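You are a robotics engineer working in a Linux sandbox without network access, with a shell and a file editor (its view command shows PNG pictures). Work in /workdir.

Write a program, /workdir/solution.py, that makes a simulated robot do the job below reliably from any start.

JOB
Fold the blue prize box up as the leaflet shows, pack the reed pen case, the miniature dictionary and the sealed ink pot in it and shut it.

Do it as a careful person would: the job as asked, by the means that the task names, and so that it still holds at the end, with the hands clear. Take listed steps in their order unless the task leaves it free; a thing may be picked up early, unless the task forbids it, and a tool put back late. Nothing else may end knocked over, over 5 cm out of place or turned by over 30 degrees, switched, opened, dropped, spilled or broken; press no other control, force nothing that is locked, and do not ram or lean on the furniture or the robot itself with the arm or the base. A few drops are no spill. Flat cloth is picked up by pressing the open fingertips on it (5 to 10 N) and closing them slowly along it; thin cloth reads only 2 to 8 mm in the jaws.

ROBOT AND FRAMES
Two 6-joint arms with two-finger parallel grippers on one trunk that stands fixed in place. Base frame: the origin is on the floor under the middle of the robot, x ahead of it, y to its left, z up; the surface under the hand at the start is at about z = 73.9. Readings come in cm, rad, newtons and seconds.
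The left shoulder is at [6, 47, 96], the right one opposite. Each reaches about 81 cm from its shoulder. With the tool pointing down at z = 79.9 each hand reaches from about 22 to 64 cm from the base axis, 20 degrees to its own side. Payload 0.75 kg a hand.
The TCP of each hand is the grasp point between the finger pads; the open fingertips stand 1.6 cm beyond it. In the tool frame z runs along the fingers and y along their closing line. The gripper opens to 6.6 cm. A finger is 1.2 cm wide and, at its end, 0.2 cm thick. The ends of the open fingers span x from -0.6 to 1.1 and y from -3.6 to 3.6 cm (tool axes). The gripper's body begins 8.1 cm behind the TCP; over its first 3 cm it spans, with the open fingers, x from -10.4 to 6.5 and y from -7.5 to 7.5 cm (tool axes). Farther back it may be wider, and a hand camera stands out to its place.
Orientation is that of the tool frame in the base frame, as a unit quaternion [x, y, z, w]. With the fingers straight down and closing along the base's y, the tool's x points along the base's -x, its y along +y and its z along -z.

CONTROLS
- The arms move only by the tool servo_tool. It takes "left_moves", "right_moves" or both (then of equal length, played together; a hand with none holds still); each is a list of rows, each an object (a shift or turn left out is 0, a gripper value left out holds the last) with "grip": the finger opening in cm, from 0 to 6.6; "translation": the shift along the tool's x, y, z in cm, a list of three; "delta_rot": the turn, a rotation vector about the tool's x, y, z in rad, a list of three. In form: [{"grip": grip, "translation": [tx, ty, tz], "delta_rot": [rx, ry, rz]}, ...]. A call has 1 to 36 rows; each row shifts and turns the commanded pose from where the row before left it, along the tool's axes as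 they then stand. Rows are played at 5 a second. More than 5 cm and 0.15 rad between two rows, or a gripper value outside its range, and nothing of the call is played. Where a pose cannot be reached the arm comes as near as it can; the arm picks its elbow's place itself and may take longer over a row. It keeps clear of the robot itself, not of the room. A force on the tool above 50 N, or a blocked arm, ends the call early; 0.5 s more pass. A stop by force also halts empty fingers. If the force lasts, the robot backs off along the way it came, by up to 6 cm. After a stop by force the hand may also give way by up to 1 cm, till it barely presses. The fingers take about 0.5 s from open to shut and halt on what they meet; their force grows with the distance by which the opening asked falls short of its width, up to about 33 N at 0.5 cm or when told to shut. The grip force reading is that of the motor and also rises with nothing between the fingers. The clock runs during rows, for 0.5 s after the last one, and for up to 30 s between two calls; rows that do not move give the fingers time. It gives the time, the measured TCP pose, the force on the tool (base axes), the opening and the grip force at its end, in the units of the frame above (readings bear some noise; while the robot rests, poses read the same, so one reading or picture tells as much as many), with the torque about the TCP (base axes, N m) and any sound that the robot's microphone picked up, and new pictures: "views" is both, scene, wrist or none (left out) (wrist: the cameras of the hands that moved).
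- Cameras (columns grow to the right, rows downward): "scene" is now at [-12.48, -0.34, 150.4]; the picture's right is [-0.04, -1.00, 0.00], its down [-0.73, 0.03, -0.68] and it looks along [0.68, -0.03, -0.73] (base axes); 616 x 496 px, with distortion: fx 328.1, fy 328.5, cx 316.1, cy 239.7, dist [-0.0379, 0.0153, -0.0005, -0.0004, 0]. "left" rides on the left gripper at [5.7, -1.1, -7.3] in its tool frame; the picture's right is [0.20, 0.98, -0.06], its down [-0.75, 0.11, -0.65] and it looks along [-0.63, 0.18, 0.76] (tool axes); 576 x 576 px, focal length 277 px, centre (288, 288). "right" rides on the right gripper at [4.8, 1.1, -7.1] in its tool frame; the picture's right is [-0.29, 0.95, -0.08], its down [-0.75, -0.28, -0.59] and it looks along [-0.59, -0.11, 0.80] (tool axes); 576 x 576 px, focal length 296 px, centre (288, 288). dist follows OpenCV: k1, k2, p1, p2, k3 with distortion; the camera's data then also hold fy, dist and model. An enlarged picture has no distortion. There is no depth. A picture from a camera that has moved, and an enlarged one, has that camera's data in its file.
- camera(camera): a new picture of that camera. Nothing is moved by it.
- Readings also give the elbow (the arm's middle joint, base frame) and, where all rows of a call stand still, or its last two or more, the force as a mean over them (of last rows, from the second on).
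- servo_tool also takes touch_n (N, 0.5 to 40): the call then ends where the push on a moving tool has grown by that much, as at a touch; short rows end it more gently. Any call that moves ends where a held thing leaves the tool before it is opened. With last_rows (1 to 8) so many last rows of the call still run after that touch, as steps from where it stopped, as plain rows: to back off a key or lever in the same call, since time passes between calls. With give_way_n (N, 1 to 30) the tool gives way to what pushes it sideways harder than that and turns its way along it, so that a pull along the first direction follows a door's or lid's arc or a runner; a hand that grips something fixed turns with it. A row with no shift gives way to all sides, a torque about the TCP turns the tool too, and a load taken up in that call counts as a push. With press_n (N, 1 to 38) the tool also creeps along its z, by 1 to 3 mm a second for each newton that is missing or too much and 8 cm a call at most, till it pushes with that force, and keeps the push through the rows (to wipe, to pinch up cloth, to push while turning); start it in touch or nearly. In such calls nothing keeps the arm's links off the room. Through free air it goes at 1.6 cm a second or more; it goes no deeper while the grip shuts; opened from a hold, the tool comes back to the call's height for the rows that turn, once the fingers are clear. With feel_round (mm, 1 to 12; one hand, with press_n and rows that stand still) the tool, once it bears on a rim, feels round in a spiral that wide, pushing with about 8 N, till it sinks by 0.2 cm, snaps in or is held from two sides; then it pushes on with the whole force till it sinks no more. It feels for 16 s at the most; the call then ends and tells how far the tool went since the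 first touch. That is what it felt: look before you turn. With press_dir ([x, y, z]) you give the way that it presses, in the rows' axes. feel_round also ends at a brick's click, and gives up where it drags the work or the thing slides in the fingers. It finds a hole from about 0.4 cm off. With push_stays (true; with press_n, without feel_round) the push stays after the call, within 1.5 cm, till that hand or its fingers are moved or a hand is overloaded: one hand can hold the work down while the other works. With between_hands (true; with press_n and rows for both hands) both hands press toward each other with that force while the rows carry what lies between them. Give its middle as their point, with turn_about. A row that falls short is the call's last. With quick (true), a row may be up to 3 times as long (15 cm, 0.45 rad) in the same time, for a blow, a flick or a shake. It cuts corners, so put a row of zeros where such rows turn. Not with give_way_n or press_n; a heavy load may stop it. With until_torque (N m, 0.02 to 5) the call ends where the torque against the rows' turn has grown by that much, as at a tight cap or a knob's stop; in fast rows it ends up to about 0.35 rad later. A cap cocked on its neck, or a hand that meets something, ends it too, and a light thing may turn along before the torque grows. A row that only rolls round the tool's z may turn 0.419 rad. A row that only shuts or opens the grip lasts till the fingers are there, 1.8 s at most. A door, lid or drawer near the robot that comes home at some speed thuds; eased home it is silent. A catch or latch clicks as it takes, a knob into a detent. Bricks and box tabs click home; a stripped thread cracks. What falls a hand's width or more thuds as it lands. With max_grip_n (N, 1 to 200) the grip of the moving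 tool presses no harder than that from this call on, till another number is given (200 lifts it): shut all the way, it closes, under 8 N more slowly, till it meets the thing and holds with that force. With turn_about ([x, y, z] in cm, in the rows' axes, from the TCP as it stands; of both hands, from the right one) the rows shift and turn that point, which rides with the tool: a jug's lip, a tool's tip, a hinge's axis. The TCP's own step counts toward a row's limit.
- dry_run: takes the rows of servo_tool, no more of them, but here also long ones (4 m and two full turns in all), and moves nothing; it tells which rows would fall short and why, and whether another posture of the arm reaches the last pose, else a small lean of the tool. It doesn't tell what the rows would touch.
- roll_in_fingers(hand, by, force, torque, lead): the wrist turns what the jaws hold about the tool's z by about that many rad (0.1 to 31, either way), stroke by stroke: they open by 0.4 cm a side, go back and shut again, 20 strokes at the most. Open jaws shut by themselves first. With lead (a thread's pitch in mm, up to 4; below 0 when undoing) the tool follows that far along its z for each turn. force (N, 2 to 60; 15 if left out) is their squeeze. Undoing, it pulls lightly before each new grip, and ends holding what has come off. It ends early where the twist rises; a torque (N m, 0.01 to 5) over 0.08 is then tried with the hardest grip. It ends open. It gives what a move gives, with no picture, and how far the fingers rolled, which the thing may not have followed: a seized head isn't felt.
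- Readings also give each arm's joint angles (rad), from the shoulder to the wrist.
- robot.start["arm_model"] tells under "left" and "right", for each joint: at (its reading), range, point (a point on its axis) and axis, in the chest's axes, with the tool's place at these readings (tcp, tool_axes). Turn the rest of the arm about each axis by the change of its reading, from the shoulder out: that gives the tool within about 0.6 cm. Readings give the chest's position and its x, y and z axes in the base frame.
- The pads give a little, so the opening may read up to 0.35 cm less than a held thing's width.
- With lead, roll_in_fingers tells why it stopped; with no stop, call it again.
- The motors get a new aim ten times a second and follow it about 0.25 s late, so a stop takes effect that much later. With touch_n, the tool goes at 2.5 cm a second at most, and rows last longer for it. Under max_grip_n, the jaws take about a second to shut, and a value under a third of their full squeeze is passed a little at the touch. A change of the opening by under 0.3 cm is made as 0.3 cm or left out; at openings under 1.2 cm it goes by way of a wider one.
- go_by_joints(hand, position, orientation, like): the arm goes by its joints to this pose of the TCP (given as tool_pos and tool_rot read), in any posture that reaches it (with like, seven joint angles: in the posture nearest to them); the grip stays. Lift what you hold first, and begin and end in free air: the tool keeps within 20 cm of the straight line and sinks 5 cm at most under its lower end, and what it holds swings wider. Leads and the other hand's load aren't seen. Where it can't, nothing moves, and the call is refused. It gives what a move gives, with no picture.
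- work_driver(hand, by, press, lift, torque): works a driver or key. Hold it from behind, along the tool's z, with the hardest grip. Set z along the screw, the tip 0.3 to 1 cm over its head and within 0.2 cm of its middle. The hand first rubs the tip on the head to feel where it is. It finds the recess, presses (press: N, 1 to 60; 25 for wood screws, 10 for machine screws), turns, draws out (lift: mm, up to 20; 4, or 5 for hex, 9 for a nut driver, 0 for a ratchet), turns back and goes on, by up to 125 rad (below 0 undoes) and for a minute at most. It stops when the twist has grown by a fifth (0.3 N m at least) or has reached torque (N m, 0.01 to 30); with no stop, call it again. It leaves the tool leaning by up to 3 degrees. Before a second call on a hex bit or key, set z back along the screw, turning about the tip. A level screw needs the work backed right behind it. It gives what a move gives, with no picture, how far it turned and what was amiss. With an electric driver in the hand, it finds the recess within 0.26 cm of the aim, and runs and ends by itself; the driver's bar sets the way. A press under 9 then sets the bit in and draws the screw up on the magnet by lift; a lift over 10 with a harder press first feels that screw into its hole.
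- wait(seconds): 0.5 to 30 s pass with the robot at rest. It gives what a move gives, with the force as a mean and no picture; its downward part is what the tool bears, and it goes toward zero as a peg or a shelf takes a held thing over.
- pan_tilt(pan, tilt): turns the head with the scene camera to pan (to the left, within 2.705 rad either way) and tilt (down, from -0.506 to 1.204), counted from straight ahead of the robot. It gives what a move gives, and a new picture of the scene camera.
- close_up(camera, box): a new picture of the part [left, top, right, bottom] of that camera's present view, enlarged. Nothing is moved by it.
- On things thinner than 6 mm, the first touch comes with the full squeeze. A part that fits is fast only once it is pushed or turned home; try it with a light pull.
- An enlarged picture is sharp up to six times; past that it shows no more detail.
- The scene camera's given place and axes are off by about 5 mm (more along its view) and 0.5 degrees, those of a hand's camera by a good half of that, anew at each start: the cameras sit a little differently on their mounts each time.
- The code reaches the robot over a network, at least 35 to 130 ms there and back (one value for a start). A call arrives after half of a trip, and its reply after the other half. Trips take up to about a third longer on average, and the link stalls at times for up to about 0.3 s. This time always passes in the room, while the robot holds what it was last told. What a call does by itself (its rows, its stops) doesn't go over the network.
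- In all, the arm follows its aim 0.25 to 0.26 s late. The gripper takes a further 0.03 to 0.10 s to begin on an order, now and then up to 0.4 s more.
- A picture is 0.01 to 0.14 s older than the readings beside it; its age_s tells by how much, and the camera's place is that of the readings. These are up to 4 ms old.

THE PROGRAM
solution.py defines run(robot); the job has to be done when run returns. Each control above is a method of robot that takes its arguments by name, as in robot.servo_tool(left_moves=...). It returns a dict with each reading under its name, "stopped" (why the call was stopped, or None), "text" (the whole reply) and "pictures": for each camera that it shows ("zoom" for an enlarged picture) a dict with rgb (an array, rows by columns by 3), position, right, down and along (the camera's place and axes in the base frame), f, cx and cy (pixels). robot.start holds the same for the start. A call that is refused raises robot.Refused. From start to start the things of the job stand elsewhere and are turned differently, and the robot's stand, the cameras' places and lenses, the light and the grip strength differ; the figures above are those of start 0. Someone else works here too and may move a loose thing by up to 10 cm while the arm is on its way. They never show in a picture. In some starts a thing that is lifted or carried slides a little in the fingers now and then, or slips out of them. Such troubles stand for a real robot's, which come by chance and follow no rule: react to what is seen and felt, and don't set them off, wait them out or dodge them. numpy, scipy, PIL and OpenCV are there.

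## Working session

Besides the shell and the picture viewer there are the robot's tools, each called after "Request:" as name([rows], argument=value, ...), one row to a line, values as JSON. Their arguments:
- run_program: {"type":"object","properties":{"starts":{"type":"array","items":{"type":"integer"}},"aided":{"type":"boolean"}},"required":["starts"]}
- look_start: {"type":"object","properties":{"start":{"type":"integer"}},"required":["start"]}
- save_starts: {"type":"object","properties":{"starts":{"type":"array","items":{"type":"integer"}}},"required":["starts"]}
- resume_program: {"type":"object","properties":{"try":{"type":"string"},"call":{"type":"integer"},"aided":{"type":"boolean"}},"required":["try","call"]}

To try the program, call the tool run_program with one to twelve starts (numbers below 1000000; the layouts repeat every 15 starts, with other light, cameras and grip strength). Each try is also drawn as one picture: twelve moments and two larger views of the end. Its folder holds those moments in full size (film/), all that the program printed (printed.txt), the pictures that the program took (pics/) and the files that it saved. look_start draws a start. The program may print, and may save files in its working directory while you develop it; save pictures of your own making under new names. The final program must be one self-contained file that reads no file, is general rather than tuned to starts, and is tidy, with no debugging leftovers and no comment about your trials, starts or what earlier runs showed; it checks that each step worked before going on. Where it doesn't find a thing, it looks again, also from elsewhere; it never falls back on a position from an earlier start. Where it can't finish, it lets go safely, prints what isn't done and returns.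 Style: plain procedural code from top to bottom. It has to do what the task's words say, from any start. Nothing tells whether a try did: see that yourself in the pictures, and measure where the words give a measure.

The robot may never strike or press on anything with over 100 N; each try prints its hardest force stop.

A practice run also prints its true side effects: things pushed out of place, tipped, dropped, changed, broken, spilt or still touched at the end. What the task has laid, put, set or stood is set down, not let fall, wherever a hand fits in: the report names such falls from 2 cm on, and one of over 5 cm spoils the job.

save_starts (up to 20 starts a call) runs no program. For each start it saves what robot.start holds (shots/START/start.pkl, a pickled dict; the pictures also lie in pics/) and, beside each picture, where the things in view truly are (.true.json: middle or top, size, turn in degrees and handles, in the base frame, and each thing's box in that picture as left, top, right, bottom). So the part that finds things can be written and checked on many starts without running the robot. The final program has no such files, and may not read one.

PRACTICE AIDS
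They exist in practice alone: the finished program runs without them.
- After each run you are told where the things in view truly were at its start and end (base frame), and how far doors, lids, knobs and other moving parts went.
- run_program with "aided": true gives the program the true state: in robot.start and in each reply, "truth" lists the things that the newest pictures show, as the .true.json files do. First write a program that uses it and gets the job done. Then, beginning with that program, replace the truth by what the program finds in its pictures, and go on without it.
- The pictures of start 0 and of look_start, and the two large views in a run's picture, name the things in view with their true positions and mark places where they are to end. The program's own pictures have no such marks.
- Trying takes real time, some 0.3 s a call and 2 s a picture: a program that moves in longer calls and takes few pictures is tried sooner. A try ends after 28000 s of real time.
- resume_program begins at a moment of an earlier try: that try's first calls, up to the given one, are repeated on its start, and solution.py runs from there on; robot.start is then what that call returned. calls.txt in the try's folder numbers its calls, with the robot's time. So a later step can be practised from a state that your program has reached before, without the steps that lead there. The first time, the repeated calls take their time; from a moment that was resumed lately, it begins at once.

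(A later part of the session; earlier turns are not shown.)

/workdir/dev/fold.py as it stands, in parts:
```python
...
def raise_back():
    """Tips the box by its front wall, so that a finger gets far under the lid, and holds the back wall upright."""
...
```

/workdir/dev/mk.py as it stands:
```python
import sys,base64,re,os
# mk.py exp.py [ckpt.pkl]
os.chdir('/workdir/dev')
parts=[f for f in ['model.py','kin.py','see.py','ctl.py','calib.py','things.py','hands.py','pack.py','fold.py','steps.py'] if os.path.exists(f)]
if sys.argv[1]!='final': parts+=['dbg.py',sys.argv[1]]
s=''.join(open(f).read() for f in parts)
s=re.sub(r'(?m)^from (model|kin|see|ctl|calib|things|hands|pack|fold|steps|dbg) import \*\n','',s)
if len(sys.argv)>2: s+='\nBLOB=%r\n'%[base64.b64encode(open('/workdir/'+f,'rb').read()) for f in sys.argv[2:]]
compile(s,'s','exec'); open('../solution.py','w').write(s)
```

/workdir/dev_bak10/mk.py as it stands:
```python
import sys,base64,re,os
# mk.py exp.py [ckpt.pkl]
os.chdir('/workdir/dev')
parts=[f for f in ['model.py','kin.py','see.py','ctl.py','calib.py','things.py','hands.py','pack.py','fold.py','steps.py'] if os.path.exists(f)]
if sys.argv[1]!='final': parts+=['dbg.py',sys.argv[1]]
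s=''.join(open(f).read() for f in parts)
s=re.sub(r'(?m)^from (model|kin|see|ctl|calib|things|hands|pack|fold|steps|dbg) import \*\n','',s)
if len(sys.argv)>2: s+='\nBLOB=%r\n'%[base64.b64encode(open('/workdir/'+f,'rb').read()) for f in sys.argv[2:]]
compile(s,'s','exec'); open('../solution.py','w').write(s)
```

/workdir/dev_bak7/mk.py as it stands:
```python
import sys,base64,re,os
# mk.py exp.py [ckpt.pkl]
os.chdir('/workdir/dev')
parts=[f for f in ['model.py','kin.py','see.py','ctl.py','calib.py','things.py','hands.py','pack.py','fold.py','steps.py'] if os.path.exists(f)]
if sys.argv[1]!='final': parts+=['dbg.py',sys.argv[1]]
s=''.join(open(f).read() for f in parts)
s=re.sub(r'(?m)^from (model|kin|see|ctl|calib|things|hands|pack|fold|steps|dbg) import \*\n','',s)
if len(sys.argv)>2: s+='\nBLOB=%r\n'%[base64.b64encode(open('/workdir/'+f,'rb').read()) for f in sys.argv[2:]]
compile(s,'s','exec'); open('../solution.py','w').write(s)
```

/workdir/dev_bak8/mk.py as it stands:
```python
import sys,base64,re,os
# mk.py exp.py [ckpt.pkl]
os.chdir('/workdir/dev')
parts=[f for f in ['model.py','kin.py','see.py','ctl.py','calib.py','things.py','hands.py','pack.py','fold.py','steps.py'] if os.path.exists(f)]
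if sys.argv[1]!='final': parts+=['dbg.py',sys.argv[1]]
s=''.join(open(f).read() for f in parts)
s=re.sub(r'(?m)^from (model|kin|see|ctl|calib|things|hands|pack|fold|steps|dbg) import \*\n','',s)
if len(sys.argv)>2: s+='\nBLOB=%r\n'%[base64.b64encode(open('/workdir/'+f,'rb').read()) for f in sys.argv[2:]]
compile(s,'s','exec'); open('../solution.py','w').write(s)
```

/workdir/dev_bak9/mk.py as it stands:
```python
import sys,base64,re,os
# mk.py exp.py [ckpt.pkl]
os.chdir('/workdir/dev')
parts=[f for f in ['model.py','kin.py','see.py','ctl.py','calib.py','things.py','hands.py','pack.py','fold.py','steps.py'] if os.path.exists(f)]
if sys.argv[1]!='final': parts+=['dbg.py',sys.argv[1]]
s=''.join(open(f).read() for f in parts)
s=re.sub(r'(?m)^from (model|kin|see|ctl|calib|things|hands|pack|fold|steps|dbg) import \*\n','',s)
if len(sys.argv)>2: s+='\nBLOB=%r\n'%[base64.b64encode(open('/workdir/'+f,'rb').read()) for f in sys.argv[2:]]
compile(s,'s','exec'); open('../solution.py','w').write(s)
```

```bash
cd /workdir && cp -r dev dev_bak10 && wc -l dev/*.py && python3 dev/mk.py final && wc solution.py
```

```text
    42 dev/base0.py
    27 dev/cal1.py
    20 dev/cal2.py
   184 dev/calib.py
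   201 dev/ctl.py
   163 dev/dbg.py
     1 dev/e0.py
     1 dev/e1.py
     1 dev/e2.py
    40 dev/e3.py
    13 dev/e4.py
    18 dev/e5.py
    10 dev/e6.py
     1 dev/e7.py
     6 dev/ed.py
    43 dev/fake.py
    42 dev/fing.py
   461 dev/fold.py
    31 dev/geo1.py
    17 dev/geo2.py
   103 dev/hands.py
    84 dev/kin.py
     9 dev/mk.py
   163 dev/model.py
    93 dev/model_old.py
   137 dev/pack.py
   261 dev/see.py
    12 dev/sheet.py
    23 dev/sm.py
    60 dev/steps.py
    18 dev/t.py
    15 dev/tc.py
   155 dev/things.py
    23 dev/ti.py
    19 dev/tl.py
    20 dev/ts.py
    16 dev/tt.py
    16 dev/tv.py
    10 dev/v.py
  2559 total
 1800 10743 79837 solution.py
```

```bash
cd /workdir
cat > dev/unused.py <<'E'
import ast, collections
src=open('/workdir/solution.py').read()
t=ast.parse(src)
loads=collections.Counter(n.id for n in ast.walk(t) if isinstance(n,ast.Name) and isinstance(n.ctx,ast.Load))
for n in t.body:
    if isinstance(n,(ast.FunctionDef,ast.ClassDef)) and not loads[n.name] and n.name!='run': print('unused',n.name)
    if isinstance(n,ast.Assign):
        for x in ast.walk(n):
            if isinstance(x,ast.Name) and isinstance(x.ctx,ast.Store) and not loads[x.id]: print('unused const',x.id)
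    if isinstance(n,(ast.Import,ast.ImportFrom)):
        for a in n.names:
            if not loads[(a.asname or a.name).split('.')[0]]: print('unused import',a.name)
    if isinstance(n,ast.FunctionDef):
        L={x.id for x in ast.walk(n) if isinstance(x,ast.Name) and isinstance(x.ctx,ast.Load)}
        St={x.id for x in ast.walk(n) if isinstance(x,ast.Name) and isinstance(x.ctx,ast.Store)}|{a.arg for a in n.args.args}
        u=[s for s in St-L if s!='_']
        if u: print(n.name,u)
E
python3 dev/unused.py; grep -n "open(\|truth\|pickle\|imwrite" solution.py; python3 - <<'E'
import re
s=open('/workdir/dev/fold.py').read()
for name in ['start_back','raise_back','start_fold']:
    m=re.search(r'^def %s\(.*?(?=^def |\Z)'%name,s,re.S|re.M); print(m.group(0))
E
cat dev/steps.py
```

```text
def start_back():
    """The left hand pins the back wall and the right one lifts the tray, so that this crease breaks and not the lid's."""
    if S['angles']['back'] > 5:
        return True
    take_box_to(on_table((WORK[0], -13)), 4)
    pin('left', -2.5, 9, aim(-70, 34, 180))
    crease, upright = S['box'] @ pose(None, 6.65 * Y), ARM['right']['goal']
    way = [crease @ pose(rotm(-a * X)) @ inv(crease) @ upright for a in np.linspace(0, 0.6, 13)]
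    expect(back=(0, 13, 30), lid=(-5, 0, 10))
    move({'right': way})
    wait(7)
    move({'right': way[:3:-1]})
    aside('left')
    press_wall(upright)
    return inspect()['back'] > 5



def raise_back():
    """Tips the box by its front wall, so that a finger gets far under the lid, and holds the back wall upright."""
    def at(tilt, x, z):
        return pad(C, tilted(C, tilt), x, z, 6.6)

    if S['angles']['back'] > 37:
        return True
    persist(start_back)
    take_box_to(on_table(PACK), 4)
    C, edge, upright = crease_frame('back', -1.5), S['box'] @ pose(None, (0, -6.8, -HALF)), ARM['right']['goal']
    move({'right': [edge @ pose(rotm(0.35 * (1 - S['angles']['back'] / 37) * X)) @ inv(edge) @ upright]}, 0.8, turn=0.03)
    travel({'left': boxed(key(at(70, 22, 9.5), 6.6))}, 15)
    expect(back=(0, 46, 80), lid=(0, 0, 50))
    work({'left': [at(70, 10.6, 6)]}, 0.8)
    press_wall(upright)
    way = [at(80 - 0.5 * a, *outer_spot('lid', 18.9, back=a, lid=4 + 0.07 * a)) for a in np.linspace(27, 90, 12)]
    work({'left': way}, 1)
    wait(7)
    work({'left': way[:1:-1] + [way[2] @ pose(None, -10 * Z)]})
    return inspect('left')['back'] > 37



def start_fold(name):
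    """One fingertip presses on the card behind the crease, the other squeezes the edge, and the hand rolls.

    On slippery card the first slides on till the crease's groove catches it; there it bears a harder squeeze."""
    if is_started(name):
        return True
    h, (length, along, heading, span, press, roll) = 'right', STARTS[name]
    C, slid = crease_frame(name, along), 0

    def at(tilt, z, grip, force, out=0):
        return key(pad(C, tilted(C, tilt, aim(heading, 0)), length - span - 0.1 + out + slid / 2, z, 0.2 - span + slid), grip, -force * Z)

    persist(slide_box, WORK, 1.7 if along else 3)
    aside(OTHER[h])
    reach({h: at(6, 1.5, 6.6, 0, 0.5 * span - 2.6)}, within=0.15)
    expect(**{name: (0, 19, 38)})
    landing = [at(6, z, 6.6, force, 0.5 * span - 2.6) for z, force in ((0.85, 0), (0.5, 2))]
    work({h: landing + [at(6, 0.45, span, force) for force in (2, 2, 2, 10, 20, press)]}, 0.3)
    for tilt in range(5, -2, -1):
        work({h: [at(tilt, max(0.1 * tilt - 0.15, HALF), span, press)]})
        inner_tip_bears = (S['box'] @ C)[:3, 1] @ S['reply'][h + '_ft_torque'] > -0.05
        if inner_tip_bears and tilt < 5:
            break
    S['tries'][name] += 1
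    squeeze = SQUEEZES[(S['tries'][name] - 1) % len(SQUEEZES)]
    work({h: [at(tilt - less, HALF, 3, press) for less in (0, 0, 0.5, 1, 1.5, 2)]}, max_grip_n=squeeze)
    tilt -= 2
    for last, limit, relief in ((-10, 22, 0), (-16, 16, 1), (-23, 13, 3), (-roll, 10, 5)):
        if width_of(h) < 3.4:
            break
        caught, slid, press = width_of(h) < 4.2, max(span - 0.2 - width_of(h), 0), press - relief
        work({h: [at(a, 0.2, 3, press) for a in range(last, tilt, 3)][::-1]}, max_grip_n=25 if caught else min(squeeze, limit))
        tilt = last
    move({h: [key(tip_of(h), 3, -press * k * Z) for k in (0.7, 0.4)] + [key(tip_of(h), width_of(h) + 0.4)] * 2})
    move({h: [raised(tip_of(h), 4)]}, 0.7, max_grip_n=200)
    inspect(h)
    return is_started(name)



from fold import *
# ---------------------------------------------------------------- the job

def set_up():
    persist(find_blank)
    persist(calibrate)
    persist(find_things, *SIZES)
    for name in SIZES:
        persist(make_room, name)
    persist(slide_box, WORK, 1.7)
    persist(calibrate)


def fold_sides():
    for step in (start_fold, fold_wall):
        for name in ('near', 'far'):
            persist(step, name)
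    for name in ('near_fe', 'far_fe', 'near_be', 'far_be'):
        persist(fold_ear, name)


def fold_front():
    persist(raise_front)
    persist(roll_front)


def fold_lid():
    persist(raise_back)
    for name in ('far_wing', 'near_wing'):
        persist(bend_rim, name)
        persist(fold_wing, name)
    persist(bend_rim, 'flap')
    persist(slide_box, PACK)


def pack_things():
    for name in SIZES:
        persist(pack, name)


def shut_box():
    persist(shut_lid)


STAGES = [set_up, fold_sides, fold_front, fold_lid, pack_things, shut_box]


def run(robot):
    begin(robot)
    for i, stage in enumerate(STAGES):
        try:
            stage()
        except GiveUp as step:
            print(f'Could not {step}. Not done:', ', '.join(s.__name__.replace('_', ' ') for s in STAGES[i:]))
            try:
                let_go()
            except (RuntimeError, robot.Refused) as trouble:
                print(f'The hands could not be drawn away: {trouble}')
            return
    print('The box is folded, packed and shut.')
```

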